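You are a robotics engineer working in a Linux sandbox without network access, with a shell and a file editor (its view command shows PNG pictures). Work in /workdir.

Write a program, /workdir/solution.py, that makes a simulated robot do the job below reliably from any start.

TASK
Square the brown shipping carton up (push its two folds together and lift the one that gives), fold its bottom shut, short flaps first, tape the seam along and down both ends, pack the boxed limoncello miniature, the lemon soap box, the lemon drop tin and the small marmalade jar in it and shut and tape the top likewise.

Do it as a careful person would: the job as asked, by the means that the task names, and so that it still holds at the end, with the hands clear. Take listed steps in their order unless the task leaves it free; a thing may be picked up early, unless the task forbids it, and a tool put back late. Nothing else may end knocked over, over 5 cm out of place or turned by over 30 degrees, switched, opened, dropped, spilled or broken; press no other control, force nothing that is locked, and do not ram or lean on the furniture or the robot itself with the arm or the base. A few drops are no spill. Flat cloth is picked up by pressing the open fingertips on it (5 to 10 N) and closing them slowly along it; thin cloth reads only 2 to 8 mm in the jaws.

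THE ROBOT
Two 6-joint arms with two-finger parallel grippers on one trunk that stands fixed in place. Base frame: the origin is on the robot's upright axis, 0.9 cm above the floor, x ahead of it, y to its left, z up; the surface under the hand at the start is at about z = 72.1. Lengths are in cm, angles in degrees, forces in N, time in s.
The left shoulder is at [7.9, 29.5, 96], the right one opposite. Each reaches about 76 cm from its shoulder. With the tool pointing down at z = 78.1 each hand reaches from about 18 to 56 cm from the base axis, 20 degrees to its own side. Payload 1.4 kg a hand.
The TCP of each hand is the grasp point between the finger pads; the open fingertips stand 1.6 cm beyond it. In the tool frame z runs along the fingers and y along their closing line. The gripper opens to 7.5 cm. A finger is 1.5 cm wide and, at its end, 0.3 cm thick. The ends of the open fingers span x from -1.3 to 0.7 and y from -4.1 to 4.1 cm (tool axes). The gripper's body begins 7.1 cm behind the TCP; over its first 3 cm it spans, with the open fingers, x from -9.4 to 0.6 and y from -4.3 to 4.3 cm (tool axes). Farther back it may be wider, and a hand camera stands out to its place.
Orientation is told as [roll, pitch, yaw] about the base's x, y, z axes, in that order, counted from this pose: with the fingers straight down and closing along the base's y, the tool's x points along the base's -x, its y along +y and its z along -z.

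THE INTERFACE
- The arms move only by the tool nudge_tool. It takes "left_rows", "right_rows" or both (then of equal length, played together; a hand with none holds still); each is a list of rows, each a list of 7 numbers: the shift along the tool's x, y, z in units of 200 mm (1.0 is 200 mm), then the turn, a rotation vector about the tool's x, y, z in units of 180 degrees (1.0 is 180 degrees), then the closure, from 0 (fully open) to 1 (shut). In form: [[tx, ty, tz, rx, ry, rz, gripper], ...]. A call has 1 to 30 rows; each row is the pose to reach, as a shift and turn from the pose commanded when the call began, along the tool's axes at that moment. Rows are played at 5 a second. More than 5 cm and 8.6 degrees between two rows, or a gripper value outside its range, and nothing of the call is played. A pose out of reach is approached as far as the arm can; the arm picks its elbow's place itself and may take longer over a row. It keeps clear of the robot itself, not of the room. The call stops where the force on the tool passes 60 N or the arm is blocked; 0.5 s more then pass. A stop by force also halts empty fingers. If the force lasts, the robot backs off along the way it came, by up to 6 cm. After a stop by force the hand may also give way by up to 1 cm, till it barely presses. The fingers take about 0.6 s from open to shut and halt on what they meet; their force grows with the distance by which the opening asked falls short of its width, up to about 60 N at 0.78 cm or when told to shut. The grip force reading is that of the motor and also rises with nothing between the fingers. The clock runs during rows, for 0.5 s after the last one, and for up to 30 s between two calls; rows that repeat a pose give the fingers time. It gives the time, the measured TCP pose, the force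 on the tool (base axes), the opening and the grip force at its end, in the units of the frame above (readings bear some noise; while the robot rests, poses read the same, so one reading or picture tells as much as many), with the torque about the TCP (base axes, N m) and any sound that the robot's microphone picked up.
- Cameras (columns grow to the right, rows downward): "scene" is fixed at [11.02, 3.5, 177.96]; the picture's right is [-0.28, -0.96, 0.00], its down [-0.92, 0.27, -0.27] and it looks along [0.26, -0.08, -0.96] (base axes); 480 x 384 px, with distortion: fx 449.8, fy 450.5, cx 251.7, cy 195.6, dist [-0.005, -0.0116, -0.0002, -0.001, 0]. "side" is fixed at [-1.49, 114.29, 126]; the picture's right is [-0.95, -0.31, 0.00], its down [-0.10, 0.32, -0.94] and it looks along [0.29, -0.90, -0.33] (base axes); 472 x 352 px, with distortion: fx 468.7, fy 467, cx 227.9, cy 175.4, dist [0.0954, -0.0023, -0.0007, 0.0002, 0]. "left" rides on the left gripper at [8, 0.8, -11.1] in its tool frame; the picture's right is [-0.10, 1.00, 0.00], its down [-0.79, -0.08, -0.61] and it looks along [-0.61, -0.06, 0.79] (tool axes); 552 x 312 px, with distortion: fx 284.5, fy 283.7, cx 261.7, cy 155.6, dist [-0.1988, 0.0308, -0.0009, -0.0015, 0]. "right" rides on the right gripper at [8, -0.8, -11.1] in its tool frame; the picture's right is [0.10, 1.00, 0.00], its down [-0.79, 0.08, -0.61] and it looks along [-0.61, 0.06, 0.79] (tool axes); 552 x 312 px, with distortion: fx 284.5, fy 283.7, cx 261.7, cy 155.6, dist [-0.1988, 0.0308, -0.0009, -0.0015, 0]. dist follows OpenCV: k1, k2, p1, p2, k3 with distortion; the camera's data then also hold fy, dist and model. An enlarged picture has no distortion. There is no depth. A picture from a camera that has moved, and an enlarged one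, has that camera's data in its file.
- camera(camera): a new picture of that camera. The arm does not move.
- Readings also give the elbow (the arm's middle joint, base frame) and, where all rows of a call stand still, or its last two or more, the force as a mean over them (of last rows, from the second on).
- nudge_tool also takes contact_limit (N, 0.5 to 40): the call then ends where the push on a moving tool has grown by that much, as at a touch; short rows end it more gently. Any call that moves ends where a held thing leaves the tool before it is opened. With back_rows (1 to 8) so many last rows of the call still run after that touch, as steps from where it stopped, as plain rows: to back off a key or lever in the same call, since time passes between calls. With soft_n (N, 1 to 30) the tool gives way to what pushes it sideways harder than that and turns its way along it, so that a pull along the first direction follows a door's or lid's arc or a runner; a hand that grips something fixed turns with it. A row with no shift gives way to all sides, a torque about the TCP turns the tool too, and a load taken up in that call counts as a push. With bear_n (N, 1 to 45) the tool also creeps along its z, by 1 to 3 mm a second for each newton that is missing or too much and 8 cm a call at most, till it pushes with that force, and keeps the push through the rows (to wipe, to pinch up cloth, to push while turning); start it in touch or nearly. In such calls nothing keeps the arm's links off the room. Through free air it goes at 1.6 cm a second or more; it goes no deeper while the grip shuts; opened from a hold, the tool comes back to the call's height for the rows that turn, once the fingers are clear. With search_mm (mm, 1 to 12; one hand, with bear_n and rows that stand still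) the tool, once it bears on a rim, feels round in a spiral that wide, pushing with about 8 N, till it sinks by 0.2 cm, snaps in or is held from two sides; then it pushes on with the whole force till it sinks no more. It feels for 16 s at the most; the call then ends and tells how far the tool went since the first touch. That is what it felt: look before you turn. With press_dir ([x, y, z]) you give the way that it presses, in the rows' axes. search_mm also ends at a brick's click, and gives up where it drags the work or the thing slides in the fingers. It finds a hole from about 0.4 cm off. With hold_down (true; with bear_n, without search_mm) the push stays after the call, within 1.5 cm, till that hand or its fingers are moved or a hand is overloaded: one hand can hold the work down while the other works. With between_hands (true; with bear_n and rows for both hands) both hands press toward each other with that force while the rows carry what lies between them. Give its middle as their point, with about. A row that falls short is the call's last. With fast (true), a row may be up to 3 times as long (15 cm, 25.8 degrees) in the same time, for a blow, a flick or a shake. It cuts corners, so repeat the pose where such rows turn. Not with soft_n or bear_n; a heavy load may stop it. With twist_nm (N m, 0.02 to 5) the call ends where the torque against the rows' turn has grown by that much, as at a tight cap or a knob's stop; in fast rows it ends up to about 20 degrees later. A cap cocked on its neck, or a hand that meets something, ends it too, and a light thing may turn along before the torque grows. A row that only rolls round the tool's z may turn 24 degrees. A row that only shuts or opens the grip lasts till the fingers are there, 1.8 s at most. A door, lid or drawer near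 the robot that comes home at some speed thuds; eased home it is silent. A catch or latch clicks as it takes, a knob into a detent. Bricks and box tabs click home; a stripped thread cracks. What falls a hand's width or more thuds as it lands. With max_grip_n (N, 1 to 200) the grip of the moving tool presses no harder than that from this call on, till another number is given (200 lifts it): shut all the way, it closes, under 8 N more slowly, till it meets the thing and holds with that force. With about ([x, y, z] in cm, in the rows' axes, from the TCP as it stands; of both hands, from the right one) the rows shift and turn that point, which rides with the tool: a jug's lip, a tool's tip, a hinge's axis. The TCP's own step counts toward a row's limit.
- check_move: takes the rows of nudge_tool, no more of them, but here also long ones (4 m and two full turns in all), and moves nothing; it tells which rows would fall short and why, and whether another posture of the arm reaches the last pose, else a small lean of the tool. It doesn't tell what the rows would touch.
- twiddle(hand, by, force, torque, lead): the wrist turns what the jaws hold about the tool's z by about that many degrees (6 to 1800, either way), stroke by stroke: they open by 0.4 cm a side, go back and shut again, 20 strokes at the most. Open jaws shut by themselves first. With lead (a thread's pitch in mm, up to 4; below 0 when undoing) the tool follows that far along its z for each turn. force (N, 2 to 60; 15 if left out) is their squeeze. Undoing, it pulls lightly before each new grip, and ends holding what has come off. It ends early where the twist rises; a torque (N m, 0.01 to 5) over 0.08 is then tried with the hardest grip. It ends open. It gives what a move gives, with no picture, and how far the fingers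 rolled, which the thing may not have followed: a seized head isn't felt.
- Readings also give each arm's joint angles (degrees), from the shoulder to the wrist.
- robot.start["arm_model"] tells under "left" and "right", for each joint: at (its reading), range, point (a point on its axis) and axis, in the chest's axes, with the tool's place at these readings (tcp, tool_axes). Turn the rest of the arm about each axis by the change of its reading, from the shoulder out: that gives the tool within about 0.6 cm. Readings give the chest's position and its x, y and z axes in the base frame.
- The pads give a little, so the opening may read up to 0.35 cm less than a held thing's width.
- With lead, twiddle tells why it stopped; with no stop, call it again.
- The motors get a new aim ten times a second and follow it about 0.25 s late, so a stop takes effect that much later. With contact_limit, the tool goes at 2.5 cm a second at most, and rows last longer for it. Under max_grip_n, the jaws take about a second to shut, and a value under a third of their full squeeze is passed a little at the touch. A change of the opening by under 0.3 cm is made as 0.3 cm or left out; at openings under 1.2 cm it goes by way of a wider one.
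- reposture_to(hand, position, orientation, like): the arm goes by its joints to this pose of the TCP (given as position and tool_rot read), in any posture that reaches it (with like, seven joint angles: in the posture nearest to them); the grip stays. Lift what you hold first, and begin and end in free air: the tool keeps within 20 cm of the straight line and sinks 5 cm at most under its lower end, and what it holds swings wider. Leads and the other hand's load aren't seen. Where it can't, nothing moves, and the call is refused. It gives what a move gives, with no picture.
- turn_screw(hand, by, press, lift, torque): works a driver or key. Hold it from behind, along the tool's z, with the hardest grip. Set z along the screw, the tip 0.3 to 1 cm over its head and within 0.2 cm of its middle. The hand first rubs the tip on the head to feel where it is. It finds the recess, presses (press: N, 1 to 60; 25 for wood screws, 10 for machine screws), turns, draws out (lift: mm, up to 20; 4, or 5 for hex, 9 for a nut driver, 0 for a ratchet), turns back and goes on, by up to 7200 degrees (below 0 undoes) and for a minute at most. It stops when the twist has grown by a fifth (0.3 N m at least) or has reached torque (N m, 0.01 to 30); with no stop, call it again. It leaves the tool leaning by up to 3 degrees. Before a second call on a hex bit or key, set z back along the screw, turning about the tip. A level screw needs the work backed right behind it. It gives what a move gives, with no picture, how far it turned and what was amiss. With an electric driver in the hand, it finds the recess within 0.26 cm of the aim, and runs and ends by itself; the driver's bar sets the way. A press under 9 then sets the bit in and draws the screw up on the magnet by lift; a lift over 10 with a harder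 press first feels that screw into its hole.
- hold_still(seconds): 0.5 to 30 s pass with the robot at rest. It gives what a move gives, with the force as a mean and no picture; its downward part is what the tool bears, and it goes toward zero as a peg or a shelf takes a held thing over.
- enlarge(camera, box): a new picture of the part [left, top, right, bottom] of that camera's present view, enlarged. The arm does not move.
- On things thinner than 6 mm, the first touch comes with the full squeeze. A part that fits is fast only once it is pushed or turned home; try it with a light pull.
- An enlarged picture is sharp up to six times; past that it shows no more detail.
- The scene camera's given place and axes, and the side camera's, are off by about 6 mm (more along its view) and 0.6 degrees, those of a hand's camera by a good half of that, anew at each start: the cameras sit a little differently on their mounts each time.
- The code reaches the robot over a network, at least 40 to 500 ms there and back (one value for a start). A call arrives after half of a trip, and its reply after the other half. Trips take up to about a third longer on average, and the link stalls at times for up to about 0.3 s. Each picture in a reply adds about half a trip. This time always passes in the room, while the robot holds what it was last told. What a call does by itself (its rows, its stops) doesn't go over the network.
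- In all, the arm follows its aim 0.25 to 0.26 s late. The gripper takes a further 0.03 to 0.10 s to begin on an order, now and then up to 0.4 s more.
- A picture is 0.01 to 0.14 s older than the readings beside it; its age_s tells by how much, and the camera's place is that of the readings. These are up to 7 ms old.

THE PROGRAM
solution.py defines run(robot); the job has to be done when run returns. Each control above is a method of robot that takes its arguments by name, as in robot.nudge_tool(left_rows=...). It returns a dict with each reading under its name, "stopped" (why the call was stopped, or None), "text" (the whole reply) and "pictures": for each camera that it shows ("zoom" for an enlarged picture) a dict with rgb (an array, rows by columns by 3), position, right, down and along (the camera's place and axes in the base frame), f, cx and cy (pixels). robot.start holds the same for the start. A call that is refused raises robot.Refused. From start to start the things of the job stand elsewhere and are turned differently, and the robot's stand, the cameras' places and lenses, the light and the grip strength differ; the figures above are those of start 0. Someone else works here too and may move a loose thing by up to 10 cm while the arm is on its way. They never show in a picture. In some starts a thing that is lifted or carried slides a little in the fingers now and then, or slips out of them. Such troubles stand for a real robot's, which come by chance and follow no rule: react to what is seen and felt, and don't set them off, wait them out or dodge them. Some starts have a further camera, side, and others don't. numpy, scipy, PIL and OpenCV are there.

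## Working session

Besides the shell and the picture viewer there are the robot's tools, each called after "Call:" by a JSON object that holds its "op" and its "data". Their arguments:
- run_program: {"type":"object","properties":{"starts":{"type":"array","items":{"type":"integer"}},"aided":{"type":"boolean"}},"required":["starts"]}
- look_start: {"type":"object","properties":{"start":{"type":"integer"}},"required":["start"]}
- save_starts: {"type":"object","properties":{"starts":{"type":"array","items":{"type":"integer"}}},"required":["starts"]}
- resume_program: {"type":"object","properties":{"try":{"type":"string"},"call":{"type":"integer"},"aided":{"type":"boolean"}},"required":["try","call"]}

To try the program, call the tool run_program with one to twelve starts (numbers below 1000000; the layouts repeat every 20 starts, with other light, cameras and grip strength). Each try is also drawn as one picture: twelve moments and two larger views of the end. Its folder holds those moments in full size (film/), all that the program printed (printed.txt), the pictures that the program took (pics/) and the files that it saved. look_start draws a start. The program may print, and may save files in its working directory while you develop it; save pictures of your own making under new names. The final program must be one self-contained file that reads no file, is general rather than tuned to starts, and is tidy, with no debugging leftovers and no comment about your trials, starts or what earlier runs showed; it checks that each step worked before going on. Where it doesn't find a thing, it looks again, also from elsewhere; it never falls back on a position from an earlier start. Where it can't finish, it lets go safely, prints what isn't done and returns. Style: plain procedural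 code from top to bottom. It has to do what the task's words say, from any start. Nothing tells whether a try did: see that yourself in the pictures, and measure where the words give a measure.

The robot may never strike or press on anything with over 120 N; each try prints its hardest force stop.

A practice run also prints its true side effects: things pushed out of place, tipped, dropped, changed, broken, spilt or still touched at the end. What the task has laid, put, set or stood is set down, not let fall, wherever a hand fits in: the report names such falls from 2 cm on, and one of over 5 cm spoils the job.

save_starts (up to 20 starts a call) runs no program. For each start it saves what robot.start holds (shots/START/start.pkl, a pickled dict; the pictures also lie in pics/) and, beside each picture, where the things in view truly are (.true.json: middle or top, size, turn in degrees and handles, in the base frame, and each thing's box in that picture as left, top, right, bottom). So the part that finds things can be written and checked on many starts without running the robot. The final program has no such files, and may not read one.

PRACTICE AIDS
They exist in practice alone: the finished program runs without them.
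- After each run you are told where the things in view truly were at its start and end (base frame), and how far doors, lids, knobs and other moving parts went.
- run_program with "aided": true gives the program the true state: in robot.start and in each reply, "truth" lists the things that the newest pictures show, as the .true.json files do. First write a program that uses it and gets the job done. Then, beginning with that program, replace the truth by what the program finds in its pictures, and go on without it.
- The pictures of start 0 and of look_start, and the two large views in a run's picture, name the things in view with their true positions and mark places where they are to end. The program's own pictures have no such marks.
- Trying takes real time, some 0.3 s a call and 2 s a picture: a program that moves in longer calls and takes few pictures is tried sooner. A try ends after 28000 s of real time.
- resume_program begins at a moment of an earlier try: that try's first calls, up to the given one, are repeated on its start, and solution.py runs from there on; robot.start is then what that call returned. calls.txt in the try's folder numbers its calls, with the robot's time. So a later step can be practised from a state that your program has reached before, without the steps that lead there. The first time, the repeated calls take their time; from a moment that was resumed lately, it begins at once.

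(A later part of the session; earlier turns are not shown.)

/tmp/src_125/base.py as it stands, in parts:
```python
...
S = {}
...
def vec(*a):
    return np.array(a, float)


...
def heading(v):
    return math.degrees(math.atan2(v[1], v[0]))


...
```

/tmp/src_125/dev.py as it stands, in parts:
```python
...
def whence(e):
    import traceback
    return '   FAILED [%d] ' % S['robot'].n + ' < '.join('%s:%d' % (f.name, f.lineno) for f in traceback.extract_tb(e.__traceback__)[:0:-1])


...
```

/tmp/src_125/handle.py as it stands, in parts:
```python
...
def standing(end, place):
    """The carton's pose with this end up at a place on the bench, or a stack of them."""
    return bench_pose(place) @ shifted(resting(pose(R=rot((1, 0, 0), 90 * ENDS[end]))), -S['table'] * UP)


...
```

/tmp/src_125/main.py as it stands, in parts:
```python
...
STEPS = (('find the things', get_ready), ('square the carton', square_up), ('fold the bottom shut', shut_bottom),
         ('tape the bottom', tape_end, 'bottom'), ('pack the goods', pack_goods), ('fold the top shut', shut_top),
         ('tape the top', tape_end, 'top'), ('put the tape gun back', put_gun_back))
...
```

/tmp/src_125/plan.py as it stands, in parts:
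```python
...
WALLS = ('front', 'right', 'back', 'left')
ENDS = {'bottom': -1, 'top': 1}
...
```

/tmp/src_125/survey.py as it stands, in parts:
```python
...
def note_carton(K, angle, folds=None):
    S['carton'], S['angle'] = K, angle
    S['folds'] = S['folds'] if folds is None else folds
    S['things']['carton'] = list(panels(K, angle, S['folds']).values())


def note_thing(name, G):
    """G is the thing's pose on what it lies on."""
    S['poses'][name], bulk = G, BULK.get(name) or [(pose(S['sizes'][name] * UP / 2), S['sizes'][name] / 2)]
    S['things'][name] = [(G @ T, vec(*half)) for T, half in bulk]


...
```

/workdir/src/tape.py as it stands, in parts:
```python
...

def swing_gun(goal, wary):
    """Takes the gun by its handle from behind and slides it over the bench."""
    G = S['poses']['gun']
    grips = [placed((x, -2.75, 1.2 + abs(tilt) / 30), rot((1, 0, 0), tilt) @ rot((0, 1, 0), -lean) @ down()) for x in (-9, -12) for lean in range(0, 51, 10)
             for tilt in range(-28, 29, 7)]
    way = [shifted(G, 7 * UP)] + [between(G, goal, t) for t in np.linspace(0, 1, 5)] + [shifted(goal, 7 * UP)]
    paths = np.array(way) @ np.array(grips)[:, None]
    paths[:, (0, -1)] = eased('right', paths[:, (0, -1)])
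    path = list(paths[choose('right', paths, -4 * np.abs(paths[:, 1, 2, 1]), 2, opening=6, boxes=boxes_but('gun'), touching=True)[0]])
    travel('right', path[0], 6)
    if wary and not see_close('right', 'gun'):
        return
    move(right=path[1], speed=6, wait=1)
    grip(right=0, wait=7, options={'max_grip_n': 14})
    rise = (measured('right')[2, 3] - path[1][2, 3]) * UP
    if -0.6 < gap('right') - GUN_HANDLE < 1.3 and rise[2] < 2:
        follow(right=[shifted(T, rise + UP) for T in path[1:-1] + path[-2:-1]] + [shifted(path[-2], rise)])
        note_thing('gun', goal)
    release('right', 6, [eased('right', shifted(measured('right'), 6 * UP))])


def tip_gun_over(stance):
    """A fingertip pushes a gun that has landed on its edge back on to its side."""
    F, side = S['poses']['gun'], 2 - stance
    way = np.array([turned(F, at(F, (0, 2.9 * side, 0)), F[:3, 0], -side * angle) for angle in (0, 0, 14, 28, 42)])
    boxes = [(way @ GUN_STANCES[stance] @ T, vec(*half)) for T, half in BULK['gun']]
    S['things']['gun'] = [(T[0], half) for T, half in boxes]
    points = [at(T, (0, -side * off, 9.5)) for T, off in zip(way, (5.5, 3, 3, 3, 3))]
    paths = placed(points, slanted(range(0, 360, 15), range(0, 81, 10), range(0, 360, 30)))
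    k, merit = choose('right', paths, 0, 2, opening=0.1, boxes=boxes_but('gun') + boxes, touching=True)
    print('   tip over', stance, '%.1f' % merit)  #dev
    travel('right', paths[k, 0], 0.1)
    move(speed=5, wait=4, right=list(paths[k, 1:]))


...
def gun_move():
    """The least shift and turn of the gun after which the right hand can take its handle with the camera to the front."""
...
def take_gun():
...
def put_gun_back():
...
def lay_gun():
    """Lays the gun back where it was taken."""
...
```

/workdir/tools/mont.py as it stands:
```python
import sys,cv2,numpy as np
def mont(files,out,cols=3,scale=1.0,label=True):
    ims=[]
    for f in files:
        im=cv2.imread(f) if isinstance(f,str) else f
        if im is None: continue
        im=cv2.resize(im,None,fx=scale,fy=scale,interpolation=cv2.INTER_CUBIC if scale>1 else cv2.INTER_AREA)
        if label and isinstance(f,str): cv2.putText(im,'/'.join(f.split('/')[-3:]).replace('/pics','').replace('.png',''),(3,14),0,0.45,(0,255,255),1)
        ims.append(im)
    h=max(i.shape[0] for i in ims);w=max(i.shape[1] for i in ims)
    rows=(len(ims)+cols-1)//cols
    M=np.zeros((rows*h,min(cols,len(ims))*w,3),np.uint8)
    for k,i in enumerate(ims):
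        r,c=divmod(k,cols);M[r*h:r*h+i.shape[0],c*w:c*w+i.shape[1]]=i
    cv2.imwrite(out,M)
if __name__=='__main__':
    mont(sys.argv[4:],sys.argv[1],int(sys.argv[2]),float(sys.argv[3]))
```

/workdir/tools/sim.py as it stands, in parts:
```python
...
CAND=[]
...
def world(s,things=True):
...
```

View /workdir/runs/125_start192/film.png

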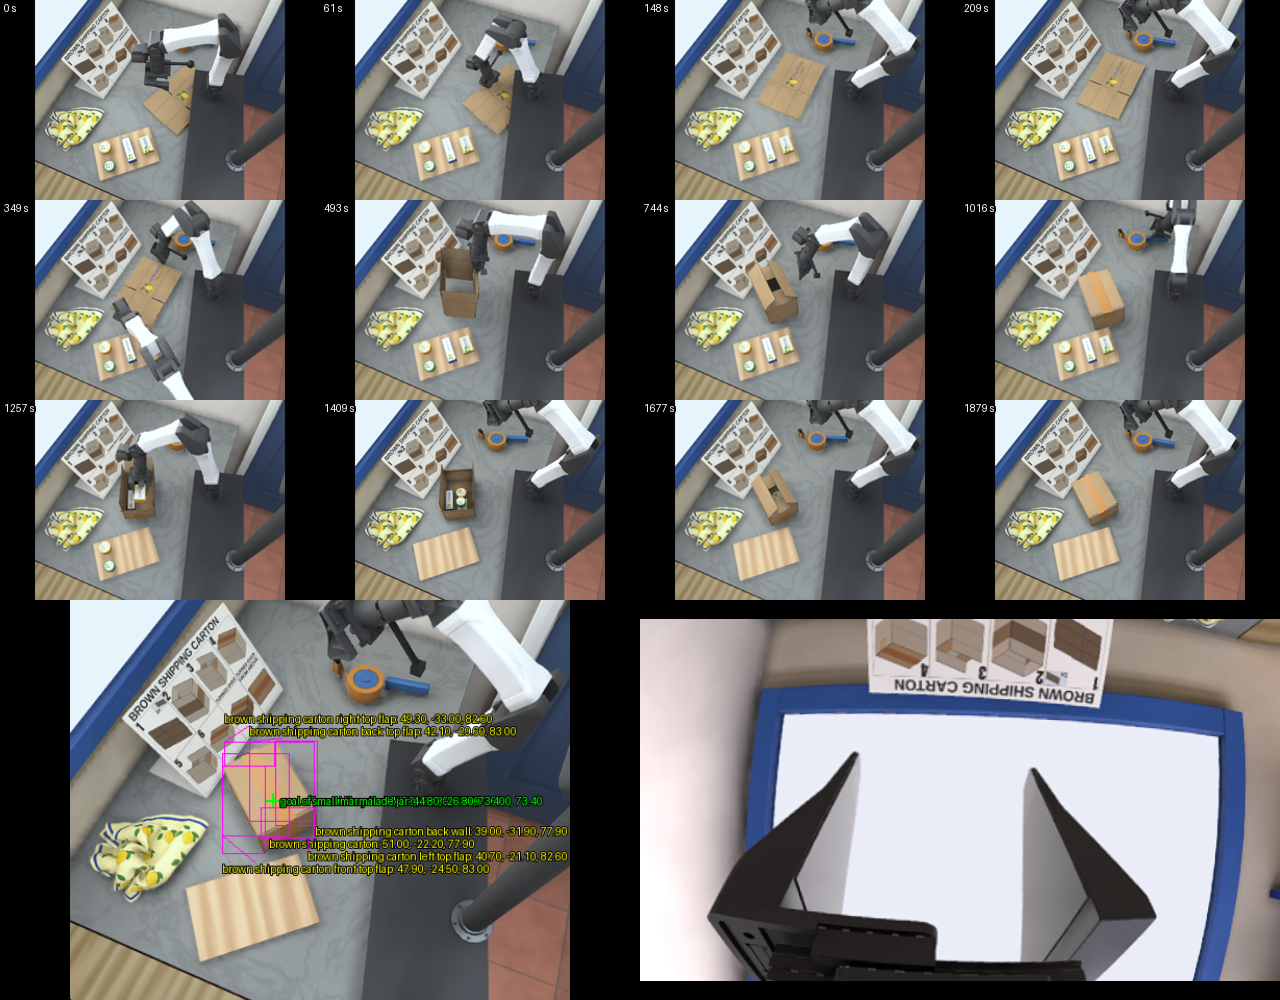

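View /workdir/runs/125_start195/film.png

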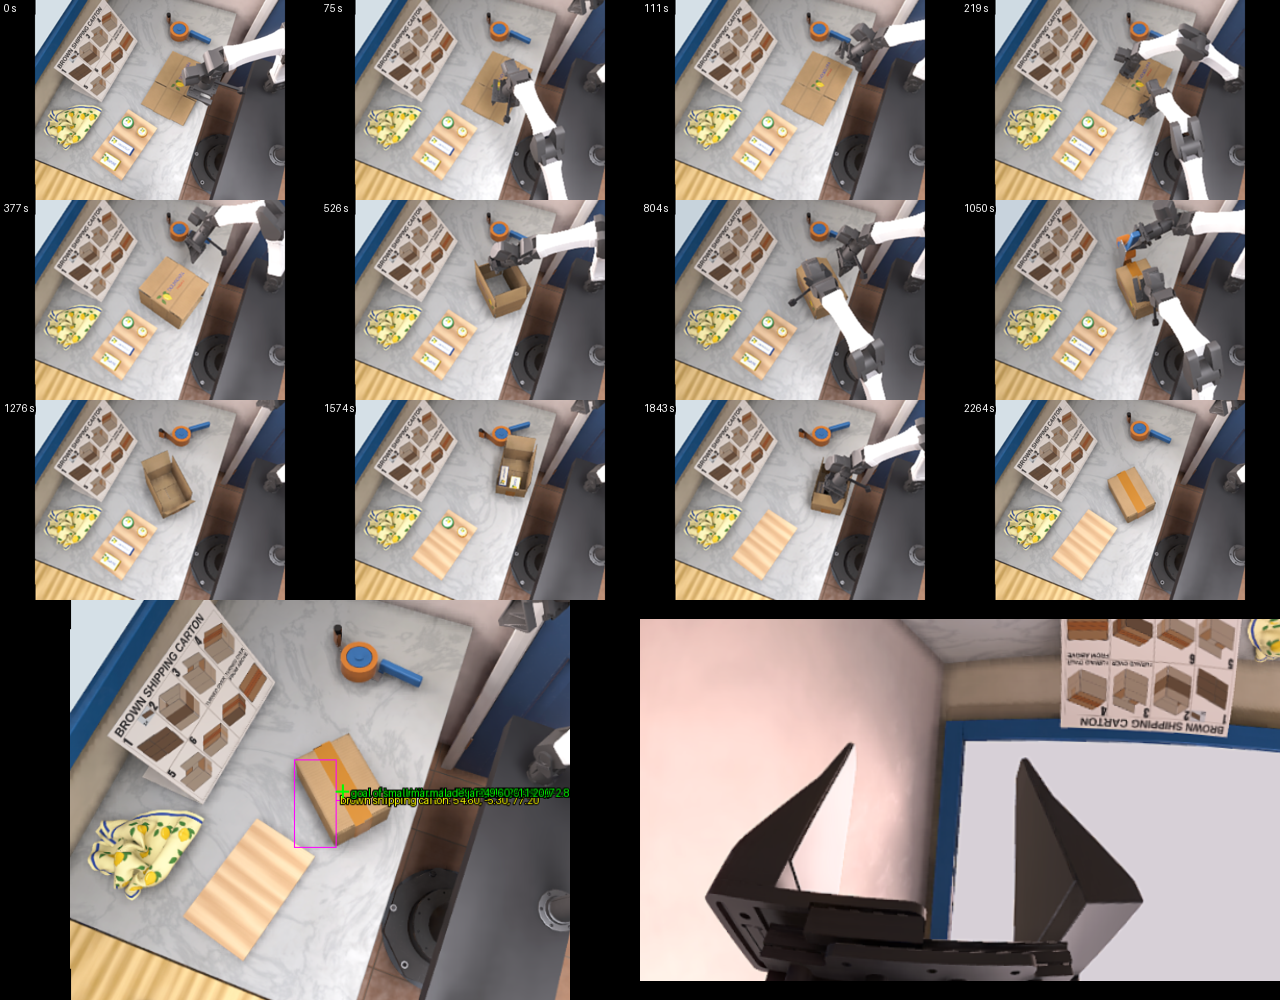

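```bash
cd /workdir && for r in runs/125_*; do echo "== $r"; cat $r/printed.txt; tail -1 $r/calls.txt | cut -c1-120; done; cat /tmp/t5.py; cat tools/lib.py | head -60
```

```text
== runs/125_start180
The carton is packed, and taped at both ends.
941 1740.9 s nudge_tool
== runs/125_start182
The carton is packed, and taped at both ends.
1039 2270.8 s nudge_tool
== runs/125_start183
The carton is packed, and taped at both ends.
946 1967.0 s nudge_tool
== runs/125_start188
The carton is packed, and taped at both ends.
997 2218.8 s nudge_tool
== runs/125_start192
Trouble: the carton gives way to the tape gun
Trouble: a thing slipped out of the right hand
The carton is packed, and taped at both ends.
888 1879.2 s nudge_tool
== runs/125_start193
The carton is packed, and taped at both ends.
934 1789.6 s nudge_tool
== runs/125_start194
The carton is packed, and taped at both ends.
997 1870.4 s nudge_tool
== runs/125_start195
Trouble: the tape does not hold the bottom shut
The carton is packed, and taped at both ends.
1139 2264.2 s nudge_tool
== runs/125_start196
The carton is packed, and taped at both ends.
984 1848.1 s nudge_tool
== runs/125_start197
The carton is packed, and taped at both ends.
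1052 1938.9 s nudge_tool
== runs/125_start199
Trouble: the tape gun is not back in its place
Trouble: the tape gun is not back in its place
Trouble: the tape gun is not back in its place
Trouble: the tape gun is not back in its place
Trouble: the tape gun is not back in its place
Not done: put the tape gun back
1510 3016.0 s enlarge
== runs/125_start201
The carton is packed, and taped at both ends.
1141 2122.6 s nudge_tool
import os
os.environ['PARTS']='base plan see spot find survey square handle tape close pack main dev'
exec(open('/workdir/tools/lib.py').read()); exec(open('/workdir/tools/sim.py').read())
class Stop(Exception): pass
def travel(h,T,*a,**k):
    R=S['poses']['gun'][:3,:3].T@T[:3,:3]; say('jaw',fm(R[:,1],2),'z',fm(R[:,2],2),'free %.1f room %.0f'%CAND[-1][2:4],end=' | '); raise Stop
say=print
for s in range(20):
    world(s); S['verbose']=0; home=S['poses']['gun']; note_carton(standing('top',vec(44,-15,-46)),90,{(w,e):90 for w in WALLS for e in ENDS})
    need,G=gun_move(); say(s,fm(home[:2,3],0),'%.0f'%heading(home[:3,0]),'->',fm(G[:2,3],0),'%.0f'%heading(G[:3,0]),end=' ')
    if need:
      for a,b in ((G,home),):
        note_thing('gun',a)
        try: swing_gun(b,0)
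        except Stop: pass
    say()
import sys,os
sys.path.insert(0,'/workdir/tools')
from mont import mont
for _p in os.environ.get('PARTS','base plan see spot find survey square handle tape close pack dev').split(): exec(compile(open(f'/workdir/src/{_p}.py').read(),_p,'exec'))
def draw(view,boxes,camera=None,im=None,col=None):
    im=view['rgb'][:,:,::-1].astype(np.uint8).copy() if im is None else im
    camera=view['pose'] if camera is None else camera
    w,l,n,c=edge_marks(view,camera,boxes)
    if len(w):
        for p,k in zip(project(view,mark_places(boxes,w,l),camera)[0],np.abs(c).argmax(1)): cv2.circle(im,tuple((p*8).round().astype(int)),6,col or [(0,0,255),(0,255,0),(255,0,0)][k],-1,cv2.LINE_AA,3)
    cv2.drawContours(im,cv2.findContours(view['hidden'],cv2.RETR_LIST,cv2.CHAIN_APPROX_NONE)[0],-1,(255,255,0),1)
    return im
class Rb:
    def __init__(s,st): s.start=st
def load(s):
    st=pickle.load(open(f'/workdir/shots/{s}/start.pkl','rb')); begin(Rb(st)); S['table']=72.7; return st
def ck(f,s=15):
    load(s); c=pickle.load(open('/workdir/runs/'+f,'rb')); S.update(c[0]); TRUTH.clear(); TRUTH.update(c[1])
def refresh(v):
    v['rgb']=v['rgb'].astype(np.float32); soft=np.log(cv2.GaussianBlur(v['rgb'],(0,0),0.6)+8)
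    v['warmth'],v['light']=soft[...,0]-soft[...,2],soft[...,:2].mean(-1)
    if v['owner']=='scene': paint(v['hidden'], v, at(PLATE[0], CUBE * (PLATE[1] + 0.5)))
    return v
def survey_of(s):
    load(s); V,T,K,z=pickle.load(open(f'/workdir/runs/0{68 if s<12 else 69}_start{s}/survey.pkl','rb'))
    for v in V.values(): refresh(v)
    L=pickle.load(open('/workdir/tools/lay.pkl','rb'))[s]
    return V,{**L['T'],**T},L
def mapim(a):
    a=np.asarray(a)
    if a.dtype==bool: a=a*255
    a=np.clip(a,0,255).astype(np.uint8)
    a=np.dstack([a]*3) if a.ndim==2 else a[:,:,::-1]
    return a[::-1,::-1].copy()
def mp(p): return (int(MAP.shape[1]-1-(p[1]-MAP[0,0,1])/MAP_CELL),int(MAP.shape[0]-1-(p[0]-MAP[0,0,0])/MAP_CELL))
import glob
def sight(f):
    load(15); V,args,s,T,n=pickle.load(open(f,'rb')); S.update(s); TRUTH.clear(); TRUTH.update(T); S['robot'].n=n
    return [refresh(v) for v in V],args
```

```bash
cd /workdir && python3 - <<'E'
import cv2,glob,numpy as np
ims=[]
for r in sorted(glob.glob('runs/125_*')):
    f=sorted(glob.glob(r+'/film/*.png'))[-1]
    im=cv2.imread(f); im=cv2.resize(im,(480,384)); cv2.putText(im,r[-3:],(5,25),0,0.9,(0,0,255),2); ims.append(im)
cv2.imwrite('/tmp/m.png',np.vstack([np.hstack(ims[i:i+4]) for i in (0,4,8)]))
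E
sed -i 's/^def travel(h,T/def travel2(h,T/; s/world(s); S/world(s); travel=travel2; S/' /tmp/t5.py; grep -n "def world" -A14 tools/sim.py
```

```text
31:def world(s,things=True):
32-    V,T,L=survey_of(s); S['robot']=Ideal(S['robot'].start); TRUTH.clear(); TRUTH.update(T); z=S['table']=L['ctr'][2]; LOG.clear()
33-    F,(yaw,d)=pickle.load(open(f'/workdir/tools/sv{s}.pkl','rb')); S['edge']=toward(yaw),d
34-    S['sizes']=dict(GOODS)
35-    if things:
36-        for n in GOODS: note_thing(n,true_good(n))
37-        for n in ('leaflet','board'): note_thing(n,F[n])
38-        note_thing('gun',gun0() if 'blue tape gun' in TRUTH else F['gun'])
39-    note_carton(*opened(pose(L['ctr'],rot(UP,L['yaw'])),2)); park(*HANDS)
40-def top_view(extra=()):
41-    im=np.full(MAP.shape[:2]+(3,),255,np.uint8); n,d=S['edge']; t=np.cross(UP,n); cv2.line(im,mp(d*n+100*t),mp(d*n-100*t),(255,0,255),1)
42-    for y in (30,-30): cv2.circle(im,mp((6,y)),105,(0,200,0),1)
43-    for b in boxes_but('carton')+[PLATE]: cv2.polylines(im,[cv2.convexHull(np.array([mp(p) for p in at(b[0],CUBE*b[1])]))],True,(0,0,0),1)
44-    for pts,c in extra: cv2.polylines(im,[cv2.convexHull(np.array([mp(p) for p in pts]))],True,c,1)
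45-    return im
```

View /tmp/m.png

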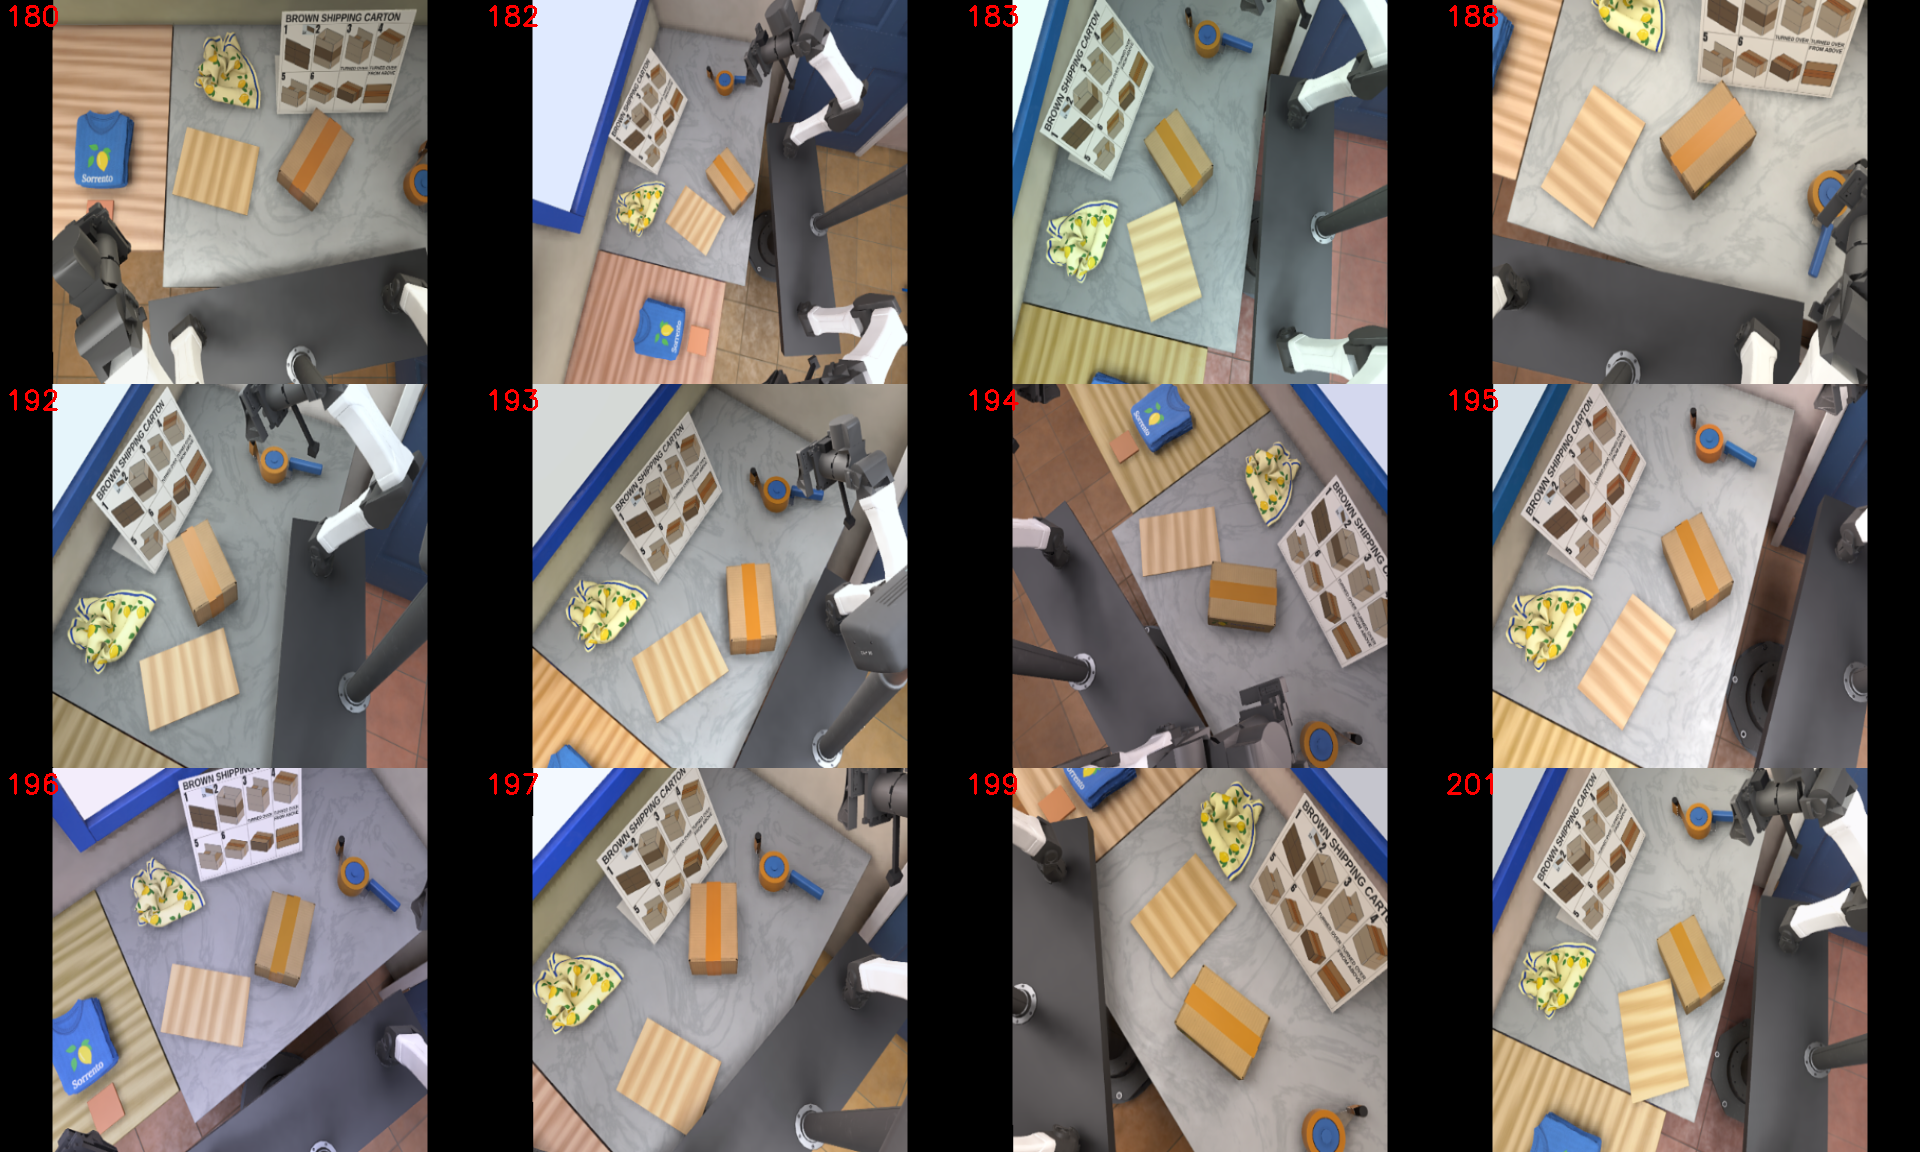

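```bash
cd /workdir && cat > /tmp/t5.py <<'E'
import os
os.environ['PARTS']='base plan see spot find survey square handle tape close pack main dev'
exec(open('/workdir/tools/lib.py').read()); exec(open('/workdir/tools/sim.py').read())
class Stop(Exception): pass
travel1=travel
def travel2(h,T,*a,**k):
    R=S['poses']['gun'][:3,:3].T@T[:3,:3]; say('jaw',fm(R[:,1],2),'z',fm(R[:,2],2),'free %.1f room %.0f'%CAND[-1][2:4],end=' | '); raise Stop
say=print
new=swing_gun
src=open('/tmp/src_125/tape.py').read(); exec(src[src.index('def swing_gun'):src.index('def tip_gun_over')]); old=swing_gun
for s in range(20):
    travel=travel1
    world(s); travel=travel2; S['verbose']=0; home=S['poses']['gun']; note_carton(standing('top',vec(44,-15,-46)),90,{(w,e):90 for w in WALLS for e in ENDS})
    need,G=gun_move(); say(s,fm(home[:2,3],0),'%.0f'%heading(home[:3,0]),'->',fm(G[:2,3],0),'%.0f'%heading(G[:3,0]),end=' ')
    if need:
      for f in (old,new):
        note_thing('gun',G)
        try: f(home,0)
        except Stop: pass
    say()
E
timeout 550 python3 /tmp/t5.py 2>&1 | tail -30; sed -n 1,30p tools/sim.py
```

```text
0 (34 -53) 5 -> (34 -53) 5 
1 (43 -72) 6 -> (43 -72) 6 
2 (39 -71) -5 -> (39 -71) 5 jaw (-0.00 1.00 0.00) z (0.50 0.00 -0.87) free 7.1 room 31 | jaw (-0.00 1.00 0.00) z (0.50 0.00 -0.87) free 7.1 room 31 | 
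3 (43 -60) -12 -> (43 -60) 28 jaw (0.00 1.00 0.00) z (0.50 0.00 -0.87) free 7.1 room 30 | jaw (0.00 1.00 0.00) z (0.50 0.00 -0.87) free 7.1 room 30 | 
4 (66 -44) 10 -> (60 -40) 50 jaw (0.00 1.00 0.00) z (0.50 -0.00 -0.87) free 7.1 room 12 | jaw (0.00 1.00 0.00) z (0.50 -0.00 -0.87) free 7.1 room 12 | 
5 (38 -51) -90 -> (38 -51) -90 
6 (52 -59) 11 -> (52 -57) 31 jaw (0.00 1.00 0.00) z (0.50 0.00 -0.87) free 7.1 room 17 | jaw (0.00 1.00 0.00) z (0.50 0.00 -0.87) free 7.1 room 17 | 
7 (64 -36) 26 -> (60 -34) 56 jaw (0.00 1.00 0.00) z (0.50 -0.00 -0.87) free 7.1 room 13 | jaw (0.00 1.00 0.00) z (0.50 -0.00 -0.87) free 7.1 room 13 | 
8 (41 -50) -15 -> (41 -50) 35 jaw (0.00 1.00 0.00) z (0.00 0.00 -1.00) free 6.5 room 36 | jaw (0.00 1.00 0.00) z (0.00 0.00 -1.00) free 6.5 room 36 | 
9 (38 -47) 19 -> (38 -47) 19 
10 (65 -39) 47 -> (61 -39) 47 jaw (0.08 0.99 -0.09) z (0.64 -0.12 -0.76) free 4.7 room 24 | jaw (0.00 0.99 -0.12) z (0.64 -0.09 -0.76) free 4.8 room 22 | 
11 (57 -57) 11 -> (55 -55) 31 jaw (0.00 1.00 0.00) z (0.50 0.00 -0.87) free 7.1 room 15 | jaw (0.00 1.00 0.00) z (0.50 0.00 -0.87) free 7.1 room 15 | 
12 (25 -69) -175 -> (25 -69) -145 jaw (0.00 0.97 -0.24) z (0.00 -0.24 -0.97) free 7.1 room 3 | jaw (0.00 0.97 -0.24) z (0.00 -0.24 -0.97) free 7.1 room 3 | 
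13 (45 -63) 20 -> (45 -63) 20 
14 (42 -61) -6 -> (42 -61) 24 jaw (-0.00 1.00 0.00) z (0.34 -0.00 -0.94) free 7.7 room 30 | jaw (-0.00 1.00 0.00) z (0.34 -0.00 -0.94) free 7.7 room 30 | 
15 (60 -50) -9 -> (56 -48) 41 jaw (-0.00 1.00 0.00) z (0.50 -0.00 -0.87) free 7.1 room 17 | jaw (-0.00 1.00 0.00) z (0.50 -0.00 -0.87) free 7.1 room 17 | 
16 (53 -52) 17 -> (53 -52) 37 jaw (0.00 1.00 0.00) z (0.50 0.00 -0.87) free 7.0 room 21 | jaw (0.00 1.00 0.00) z (0.50 0.00 -0.87) free 7.0 room 21 | 
17 (50 -42) 16 -> (50 -42) 56 jaw (-0.00 1.00 0.00) z (0.34 0.00 -0.94) free 7.7 room 29 | jaw (-0.00 1.00 0.00) z (0.34 0.00 -0.94) free 7.7 room 29 | 
18 (36 -54) 21 -> (36 -54) 21 
19 (71 -38) 60 -> (61 -36) 50 jaw (0.30 0.88 -0.36) z (0.57 -0.47 -0.68) free 4.4 room 16 | jaw (-0.00 0.88 -0.47) z (0.34 -0.44 -0.83) free 5.8 room 10 | 
"""stand-in world for planning tests: exec after lib.py"""
import inspect as _i
LOG=[]
def _who():
    f=sys._getframe(2)
    while f.f_code.co_name in('choose','choose_pair','best_hand','<dictcomp>','<listcomp>'): f=f.f_back
    return f.f_code.co_name
def dbg_choice(hand,path,settings):
    room,free=clearance(hand,path,**settings); CAND.append((_who(),hand,free.min(),room.min(),path[0]))
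CAND=[]
_travel=travel
def travel(hand,goal,*a,**kw):
    c=[(sum(apart(goal,x[4]))-0.01*min(x[2],x[3]/6),x) for x in CAND if x[1]==hand]
    if c and min(k for k,x in c)<20:
        LOG.append(min(c,key=lambda k:k[0])[1][:4]); CAND[:]=[x for x in CAND if x[1]!=hand and x[0] in('push_flaps','lay_carton','bend_over')]
    _travel(hand,goal,*a,**kw)
class Ideal:
    def __init__(s,st): s.start=st; s.n=0
    def __getattr__(s,n):
        def c(**k):
            s.n+=1; r=dict(s.start); r['text']='clock'; r['heard']='rip'+' snap'*(sys._getframe(3).f_locals.get('tilt',0)>0)
            for h in HANDS:
                T=S['sent'][h]; r[h+'_position']=list(T[:3,3]); r[h+'_tool_rot']=list(Rotation.from_matrix(T[:3,:3]@FINGERS_DOWN).as_euler('xyz',degrees=True)); r[h+'_finger_gap']=S['gap'][h]
            return r
        return c
def nothing(*a,**k): return ''
shot=true_carton=checkpoint=fl=dbg=look=nothing
def see_carton(*a,**k): return S['carton']
def see_flat_carton(*a,**k): park(*HANDS)
def seek(name,*a,**k): return S['poses'][name]
```

```bash
cd /workdir && cat src/main.py; ls -t exp | head; cat exp/all.py; cat $(ls -t exp/* | grep -v all.py | head -1)
```

```text
# ---------------------------------------------------------------- the job

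def get_ready():
    """Finds all things, and calibrates arms and cameras on the flat carton."""
    see_flat_carton(on_bench((40, -20)), 40, 1)
    survey()
    place_flat_carton(4)
    calibrate()
    survey()
    S['gun home'] = S['poses']['gun']


def let_go(hands=HANDS):
    """Lays back what the hands hold and takes them clear of everything."""
    for hand in hands:
        T = measured(hand)
        away = eased(hand, shifted(T, (0, SIDE[hand], 3)) @ pose((0, 0, -4))) if clearance(hand, T)[1] < 4 else T
        if S['held'][hand] is None:
            release(hand, gap(hand) + 2, [away])
        else:
            move(speed=6, **{hand: [T, away]})
    park(*(hand for hand in HANDS if S['held'][hand] is None))
    if S['held']['right'] is not None and 'gun' not in S['things']:
        lay_gun()
    elif any(load is not None for load in S['held'].values()):
        set_down(*S['taken'])
    park(*HANDS)


def take_stock():
    """Sees how the carton stands after a step was broken off, and where the gun lies if it has slipped."""
    K = S['carton']
    flaps = [(wall, end) for wall in WALLS for end in ENDS if ENDS[end] * K[2, 1] > 0.9 and S['folds'].get((wall, end), 0) < 75]
    see_carton(spread=2.5, angle_spread=3 if S['folds'] else 30, flaps=flaps)
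    if 'gun' not in S['things']:
        G = pose(on_bench(at(S['lost at'] @ inv(GUN_GRIP), GUN_MIDDLE)))
        S['poses']['gun'], S['things']['gun'] = G, [(G, vec(25, 25, 10))]
        see_gun(30)


STEPS = (('find the things', get_ready), ('square the carton', square_up), ('fold the bottom shut', shut_bottom),
         ('tape the bottom', tape_end, 'bottom'), ('pack the goods', pack_goods), ('fold the top shut', shut_top),
         ('tape the top', tape_end, 'top'), ('put the tape gun back', put_gun_back))


def managed(step, *details):
    """Does a step and tells whether it worked."""
    try:
        step(*details)
    except (Failed, S['robot'].Refused) as trouble:
        print('Trouble:', trouble)
        print(whence(trouble)); look()  #dev
        return False
    return True


def accomplished(step, *details):
    """Tries a step up to five times, letting go and looking at the carton after each failure."""
    for _ in range(5):
        if managed(step, *details):
            return True
        free = any(managed(let_go, hands) for hands in (HANDS, HANDS[::-1], HANDS))
        if not (free and (step is get_ready or managed(take_stock))):
            break
    return False


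def run(robot):
    begin(robot)
    dev_begin(robot, STATE)  #dev
    for k, (_, *step) in enumerate(STEPS):
        if k < S.get('step', 0): continue  #dev
        if not accomplished(*step):
            print('Not done:', ', '.join(name for name, *_ in STEPS[k:]))
            return
        S['step'] = k + 1; checkpoint(str(k + 1))  #dev
    managed(let_go)
    print('The carton is packed, and taped at both ends.')
flip.py
g7.py
g6.py
g5.py
g4.py
gunslip.py
gunroll.py
body.py
g3.py
o1.py
#use base plan see spot find survey square handle tape close pack main dev
whole_job = run
SEE_LEGS = True
def run(robot):
    import sys, contextlib
    with open('log.txt', 'w', buffering=1) as f, contextlib.redirect_stdout(f):
        try: whole_job(robot)
        except Exception as e: print('CRASH', repr(e), whence(e))
    lines = open('log.txt').read().split('\n')
    print('\n'.join(l[:150] for l in lines if l.startswith(('Trouble', 'CRASH', 'Not done', 'The carton'))))
#use base plan see spot find survey square handle tape close pack main dev
def tg(tag):
    t = TRUTH.get('blue tape gun', {})
    print(tag, 'seen', S['looks']['gun'], fm(S['poses']['gun'][:2, 3]), '%.0f' % heading(S['poses']['gun'][:3, 0]), 'true', t.get('centre'), t.get('yaw'), t.get('tilt'), 'age', S['robot'].n - t.get('call', 0))
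_follow = follow
def follow(speed=6.0, hindrance=99.0, **paths):
    global move
    if len(paths.get('right', ())) != 12: return _follow(speed, hindrance, **paths)
    m = move
    def move(*a, **k):
        m(*a, **k); S['robot'].camera(camera='right'); t = TRUTH['blue tape gun']; print('      ', fm(measured('right')[:3, 3]), gap('right'), t['centre'], t['yaw'], t['tilt'], S['robot'].n - t['call'])
    try: _follow(speed, hindrance, **paths)
    finally: move = m
def upset():
    home = S['gun home']; S['lost at'] = measured('right')
    for _ in range(4):
        see_thing('gun'); tg('upset')
        st = S['looks']['gun']
        if st == 2: break
        S['mirror'] = -1
        try: turn_gun_over()
        finally: del S['mirror']
def right_it():
    global turn_gun_over
    f = turn_gun_over
    def turn_gun_over(): tg('right'); f()
    see_gun(); tg('flat'); take_gun(); lay_gun(); put_gun_back(); tg('home'); print('home was', fm(S['gun home'][:2, 3]), heading(S['gun home'][:3, 0]))
whole_job = run; STEPS = STEPS[:1] + (('upset', upset), ('right', right_it))
SEE_LEGS = True
def run(robot):
    import sys, contextlib
    with open('log.txt', 'w', buffering=1) as f, contextlib.redirect_stdout(f):
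        try: whole_job(robot)
        except Exception as e: print('CRASH', repr(e), whence(e))
    lines = open('log.txt').read().split('\n')
    print('\n'.join(l[:150] for l in lines if l.startswith(('Trouble', 'CRASH', 'Not done', 'The carton'))))
```

```bash
cd /workdir && cat > exp/back.py <<'E'
#use base plan see spot find survey square handle tape close pack main dev
def tg(tag):
    t = TRUTH.get('blue tape gun', {})
    print('G', tag, 'seen', S['looks']['gun'], fm(S['poses']['gun'][:2, 3]), '%.0f' % heading(S['poses']['gun'][:3, 0]), 'true', t.get('centre'), t.get('yaw'), t.get('tilt'), 'age', S['robot'].n - t.get('call', 0))
_see_gun = see_gun
def see_gun(*a):
    _see_gun(*a); tg('see')
def there_and_back():
    take_gun(); lay_gun(); print('G laid'); put_gun_back(); print('G home was', fm(S['gun home'][:2, 3]), heading(S['gun home'][:3, 0]))
whole_job = run; STEPS = STEPS[:1] + (('a', there_and_back), ('b', there_and_back))
SEE_LEGS = True
def run(robot):
    import sys, contextlib
    with open('log.txt', 'w', buffering=1) as f, contextlib.redirect_stdout(f):
        try: whole_job(robot)
        except Exception as e: print('CRASH', repr(e), whence(e))
    lines = open('log.txt').read().split('\n')
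    print('\n'.join(l[:150] for l in lines if l.startswith(('Trouble', 'CRASH', 'Not done', 'The carton', 'G '))))
E
python3 tools/build.py exp/back.py
```

```text
!! DUPLICATE ['see_gun', 'STEPS'] MISSING []
```

Call:
{"op": "run_program", "data": {"starts": [199,19,10], "aided": true}}

```text
start 199: the program ran to its end; ended at 652 s after 272 calls; force stops 0; side effects: none; picture: runs/126_start199/film.png
truly, at the start (base frame, cm): brown shipping carton middle [39.6, -8.4, 72.7], turned -61.0 degrees; boxed limoncello miniature middle [43.8, 19.7, 75.1], turned 126.0 degrees; brown shipping carton inside top [35.7, -10.5, 80.4], turned -61.0 degrees; lemon soap box middle [51.0, 24.4, 74.7], turned 126.0 degrees; lemon drop tin middle [37.7, 9.7, 74.9], turned 123.0 degrees; small marmalade jar middle [32.2, 18.1, 75.4], turned 123.0 degrees; brown shipping carton left bottom flap middle [30.4, -9.4, 73.3], turned to 0.0 degrees (shut 90.0, open 0.0); brown shipping carton front bottom flap middle [31.8, -12.7, 72.7], turned to 0.0 degrees (shut 90.0, open 0.0); brown shipping carton left wall middle [37.9, -5.3, 73.3], turned to 2.0 degrees (shut 90.0, open 0.0); order board middle [42.1, 18.6, 72.9], turned 123.0 degrees; brown shipping carton left top flap middle [45.3, -1.2, 73.3], turned to 0.0 degrees (shut 90.0, open 0.0); brown shipping carton front top flap middle [47.3, -4.1, 72.7], turned to 0.0 degrees (shut 90.0, open 0.0); brown shipping carton back bottom flap middle [39.0, -25.8, 73.6], turned to 0.0 degrees (shut 90.0, open 0.0); brown shipping carton back wall middle [46.8, -21.5, 73.6], turned to 178.0 degrees (shut 90.0, open 0.0); brown shipping carton back top flap middle [54.6, -17.2, 73.6], turned to 0.0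 degrees (shut 90.0, open 0.0)
truly, at the end (base frame, cm): brown shipping carton middle [45.4, -11.6, 72.7], turned -84.0 degrees; boxed limoncello miniature middle [43.9, 19.7, 75.1], turned 126.0 degrees; brown shipping carton inside top [41.0, -12.1, 80.4], turned -84.0 degrees; lemon soap box middle [51.1, 24.4, 74.7], turned 126.0 degrees; lemon drop tin middle [37.8, 9.7, 74.9], turned 123.0 degrees; small marmalade jar middle [32.3, 18.0, 75.4], turned 123.0 degrees
truly, parts that move: brown shipping carton left bottom flap turns from 90 (shut) to 0 (open) degrees: 0 at the start, 0 to 0 on the way, 0 at the end; brown shipping carton front bottom flap turns from 90 (shut) to 0 (open) degrees: 0 at the start, 0 to 0 on the way, 0 at the end; brown shipping carton left wall turns from 90 (shut) to 0 (open) degrees: 2 at the start, 2 to 2 on the way, 2 at the end; brown shipping carton left top flap turns from 90 (shut) to 0 (open) degrees: 0 at the start, 0 to 0.4 on the way, 0.4 at the end; brown shipping carton front top flap turns from 90 (shut) to 0 (open) degrees: 0 at the start, 0 to 0 on the way, -0 at the end; brown shipping carton back bottom flap turns from 90 (shut) to 0 (open) degrees: 0 at the start, 0 to 0.6 on the way, 0.5 at the end; brown shipping carton back wall turns from 90 (shut) to 0 (open) degrees: 178 at the start, 178 to 178 on the way, 178 at the end; brown shipping carton back top flap turns from 90 (shut) to 0 (open) degrees: 0 at the start, 0 to 0 on the way, 0 at the end
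G see seen 0 (68.6 -39.8) 60 true [67.9, -43.2, 75.4] 61.0 0 age 1
G see seen 0 (57.1 -45.6) 44 true [55.4, -48.4, 75.4] 43.0 0 age 1
G laid
G see seen 0 (57.1 -45.6) 46 true [55.4, -48.5, 75.4] 44.0 0 age 1
G see seen 0 (57.1 -45.6) 46 true [55.4, -48.5, 75.4] 45.0 0 age 1
G see seen 0 (68.5 -39.8) 63 true [68.0, -43.2, 75.4] 64.0 0 age 1
G home was (68.6 -39.8) 59.99999999981996
G see seen 0 (68.5 -39.8) 63 true [68.0, -43.2, 75.4] 64.0 0 age 1
G see seen 0 (59.0 -43.8) 43 true [57.2, -46.6, 75.4] 42.0 0 age 1
G laid
G see seen 0 (59.0 -43.9) 44 true [57.1, -46.8, 75.4] 43.0 0 age 1
G see seen 0 (68.3 -39.9) 61 true [67.6, -43.3, 75.4] 61.0 0 age 1
G home was (68.6 -39.8) 59.99999999981996
The carton is packed, and taped at both ends.

start 19: the program ran to its end; ended at 476 s after 232 calls; force stops 0; side effects: none; picture: runs/126_start19/film.png
truly, at the start (base frame, cm): brown shipping carton middle [39.6, -8.4, 72.7], turned -61.0 degrees; boxed limoncello miniature middle [43.8, 19.7, 75.1], turned 126.0 degrees; brown shipping carton inside top [35.7, -10.5, 80.4], turned -61.0 degrees; lemon soap box middle [51.0, 24.4, 74.7], turned 126.0 degrees; lemon drop tin middle [37.7, 9.7, 74.9], turned 123.0 degrees; small marmalade jar middle [32.2, 18.1, 75.4], turned 123.0 degrees; brown shipping carton left bottom flap middle [30.4, -9.4, 73.3], turned to 0.0 degrees (shut 90.0, open 0.0); brown shipping carton front bottom flap middle [31.8, -12.7, 72.7], turned to 0.0 degrees (shut 90.0, open 0.0); brown shipping carton left wall middle [37.9, -5.3, 73.3], turned to 2.0 degrees (shut 90.0, open 0.0); brown shipping carton left top flap middle [45.3, -1.2, 73.3], turned to 0.0 degrees (shut 90.0, open 0.0); brown shipping carton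 back bottom flap middle [39.0, -25.8, 73.6], turned to 0.0 degrees (shut 90.0, open 0.0); brown shipping carton front top flap middle [47.3, -4.1, 72.7], turned to 0.0 degrees (shut 90.0, open 0.0); order board middle [42.1, 18.6, 72.9], turned 123.0 degrees; brown shipping carton back wall middle [46.8, -21.5, 73.6], turned to 178.0 degrees (shut 90.0, open 0.0); brown shipping carton right bottom flap middle [41.1, -28.7, 72.9], turned to -0.0 degrees (shut 90.0, open 0.0); brown shipping carton right wall middle [48.5, -24.6, 72.9], turned to 2.0 degrees (shut 90.0, open 0.0)
truly, at the end (base frame, cm): boxed limoncello miniature middle [43.8, 19.7, 75.1], turned 126.0 degrees; brown shipping carton inside top [43.8, -12.1, 80.4], turned -124.0 degrees; lemon soap box middle [51.0, 24.4, 74.7], turned 126.0 degrees; lemon drop tin middle [37.7, 9.7, 74.9], turned 123.0 degrees; small marmalade jar middle [32.2, 18.1, 75.4], turned 123.0 degrees
truly, parts that move: brown shipping carton left bottom flap turns from 90 (shut) to 0 (open) degrees: 0 at the start, 0 to 0.3 on the way, 0.3 at the end; brown shipping carton front bottom flap turns from 90 (shut) to 0 (open) degrees: 0 at the start, 0 to 0.1 on the way, 0.1 at the end; brown shipping carton left wall turns from 90 (shut) to 0 (open) degrees: 2 at the start, 2 to 2 on the way, 2 at the end; brown shipping carton left top flap turns from 90 (shut) to 0 (open) degrees: 0 at the start, 0 to 0 on the way, 0 at the end; brown shipping carton back bottom flap turns from 90 (shut) to 0 (open) degrees: 0 at the start, 0 to 0.5 on the way, 0.5 at the end; brown shipping carton front top flap turns from 90 (shut) to 0 (open) degrees: 0 at the start, 0 to 0 on the way, 0 at the end; brown shipping carton back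 wall turns from 90 (shut) to 0 (open) degrees: 178 at the start, 178 to 178 on the way, 178 at the end; brown shipping carton right bottom flap turns from 90 (shut) to 0 (open) degrees: -0 at the start, -0.1 to 0.1 on the way, -0.1 at the end
G see seen 0 (68.6 -39.8) 59 true None None None age 95
G see seen 0 (61.9 -38.5) 48 true [60.4, -41.7, 75.4] 49.0 0 age 2
G see seen 0 (59.9 -39.0) 50 true [58.6, -42.2, 75.4] 51.0 0 age 2
G laid
G see seen 0 (59.8 -39.1) 50 true [58.5, -42.3, 75.4] 51.0 0 age 2
G see seen 0 (68.3 -39.6) 68 true [68.0, -43.2, 75.4] 68.0 0 age 2
G home was (68.6 -39.8) 59.19999999982076
G see seen 0 (68.3 -39.6) 68 true [68.0, -43.2, 75.4] 68.0 0 age 4
G see seen 0 (60.9 -40.1) 49 true [59.4, -43.3, 75.4] 49.0 0 age 2
G see seen 0 (58.9 -40.6) 49 true [57.5, -43.8, 75.4] 50.0 0 age 2
G laid
G see seen 0 (58.8 -40.8) 49 true [57.3, -44.0, 75.4] 50.0 0 age 2
G see seen 0 (67.9 -39.8) 68 true [67.7, -43.3, 75.4] 69.0 0 age 2
G home was (68.6 -39.8) 59.19999999982076
The carton is packed, and taped at both ends.

start 10: the program ran to its end; ended at 692 s after 258 calls; force stops 0; side effects: none; picture: runs/126_start10/film.png
truly, at the start (base frame, cm): brown shipping carton middle [49.3, -6.8, 72.6], turned -31.0 degrees; boxed limoncello miniature middle [35.6, 30.7, 75.1], turned -175.0 degrees; brown shipping carton inside top [47.0, -10.6, 80.3], turned -31.0 degrees; lemon soap box middle [35.2, 39.7, 74.7], turned -175.0 degrees; lemon drop tin middle [40.8, 19.7, 74.7], turned -178.0 degrees; small marmalade jar middle [31.2, 19.3, 75.4], turned -178.0 degrees; order board middle [35.7, 28.6, 72.8], turned -178.0 degrees; brown shipping carton left bottom flap middle [41.9, -12.2, 73.2], turned to 0.0 degrees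 (shut 90.0, open 0.0); brown shipping carton front bottom flap middle [44.7, -14.3, 72.6], turned to 0.0 degrees (shut 90.0, open 0.0); brown shipping carton left wall middle [46.3, -4.9, 73.2], turned to 2.0 degrees (shut 90.0, open 0.0); brown shipping carton left top flap middle [50.8, 2.3, 73.2], turned to 0.0 degrees (shut 90.0, open 0.0); brown shipping carton front top flap middle [54.0, 0.8, 72.6], turned to 0.0 degrees (shut 90.0, open 0.0); brown shipping carton back bottom flap middle [57.5, -22.2, 73.5], turned to 0.0 degrees (shut 90.0, open 0.0); brown shipping carton back wall middle [62.1, -14.6, 73.5], turned to 178.0 degrees (shut 90.0, open 0.0)
truly, at the end (base frame, cm): brown shipping carton middle [44.5, -12.5, 72.6], turned -104.0 degrees; boxed limoncello miniature middle [35.6, 30.7, 75.1], turned -175.0 degrees; brown shipping carton inside top [40.2, -11.4, 80.3], turned -104.0 degrees; lemon soap box middle [35.2, 39.7, 74.7], turned -175.0 degrees; lemon drop tin middle [40.8, 19.7, 74.7], turned -178.0 degrees; small marmalade jar middle [31.2, 19.3, 75.4], turned -178.0 degrees
truly, parts that move: brown shipping carton left bottom flap turns from 90 (shut) to 0 (open) degrees: 0 at the start, 0 to 0 on the way, 0 at the end; brown shipping carton front bottom flap turns from 90 (shut) to 0 (open) degrees: 0 at the start, 0 to 0.1 on the way, 0 at the end; brown shipping carton left wall turns from 90 (shut) to 0 (open) degrees: 2 at the start, 2 to 2 on the way, 2 at the end; brown shipping carton left top flap turns from 90 (shut) to 0 (open) degrees: 0 at the start, 0 to 0 on the way, -0 at the end; brown shipping carton front top flap turns from 90 (shut) to 0 (open) degrees: 0 at the start, 0 to 0 on the way, 0 at the end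; brown shipping carton back bottom flap turns from 90 (shut) to 0 (open) degrees: 0 at the start, 0 to 0.5 on the way, 0.3 at the end; brown shipping carton back wall turns from 90 (shut) to 0 (open) degrees: 178 at the start, 178 to 178 on the way, 178 at the end; brown shipping carton back top flap turns from 90 (shut) to 0 (open) degrees: 0 at the start, 0 to 0.5 on the way, 0.5 at the end
Trouble: a hand met something
G see seen 0 (64.6 -40.7) 46 true [63.1, -44.3, 75.3] 47.0 0 age 7
G see seen 0 (61.8 -41.1) 40 true [60.0, -44.4, 75.3] 40.0 0 age 2
G see seen 0 (59.8 -40.7) 49 true [58.5, -44.4, 75.3] 50.0 0 age 2
G laid
G see seen 0 (59.6 -40.6) 50 true [58.4, -44.1, 75.3] 51.0 0 age 2
G see seen 0 (59.6 -40.6) 50 true [58.4, -44.1, 75.3] 51.0 0 age 2
G see seen 0 (65.1 -40.7) 45 true [63.5, -44.2, 75.3] 45.0 0 age 2
G home was (64.6 -40.7) 46.19999999985679
G see seen 0 (65.1 -40.7) 45 true [63.5, -44.2, 75.3] 45.0 0 age 4
G see seen 0 (61.6 -43.2) 43 true [60.0, -46.5, 75.3] 43.0 0 age 2
G laid
G see seen 0 (61.3 -42.9) 43 true [59.6, -46.2, 75.3] 43.0 0 age 2
G see seen 0 (61.3 -42.9) 43 true [59.6, -46.2, 75.3] 43.0 0 age 2
G see seen 0 (65.1 -40.9) 45 true [63.6, -44.3, 75.3] 45.0 0 age 2
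G home was (64.6 -40.7) 46.19999999985679
The carton is packed, and taped at both ends.
```

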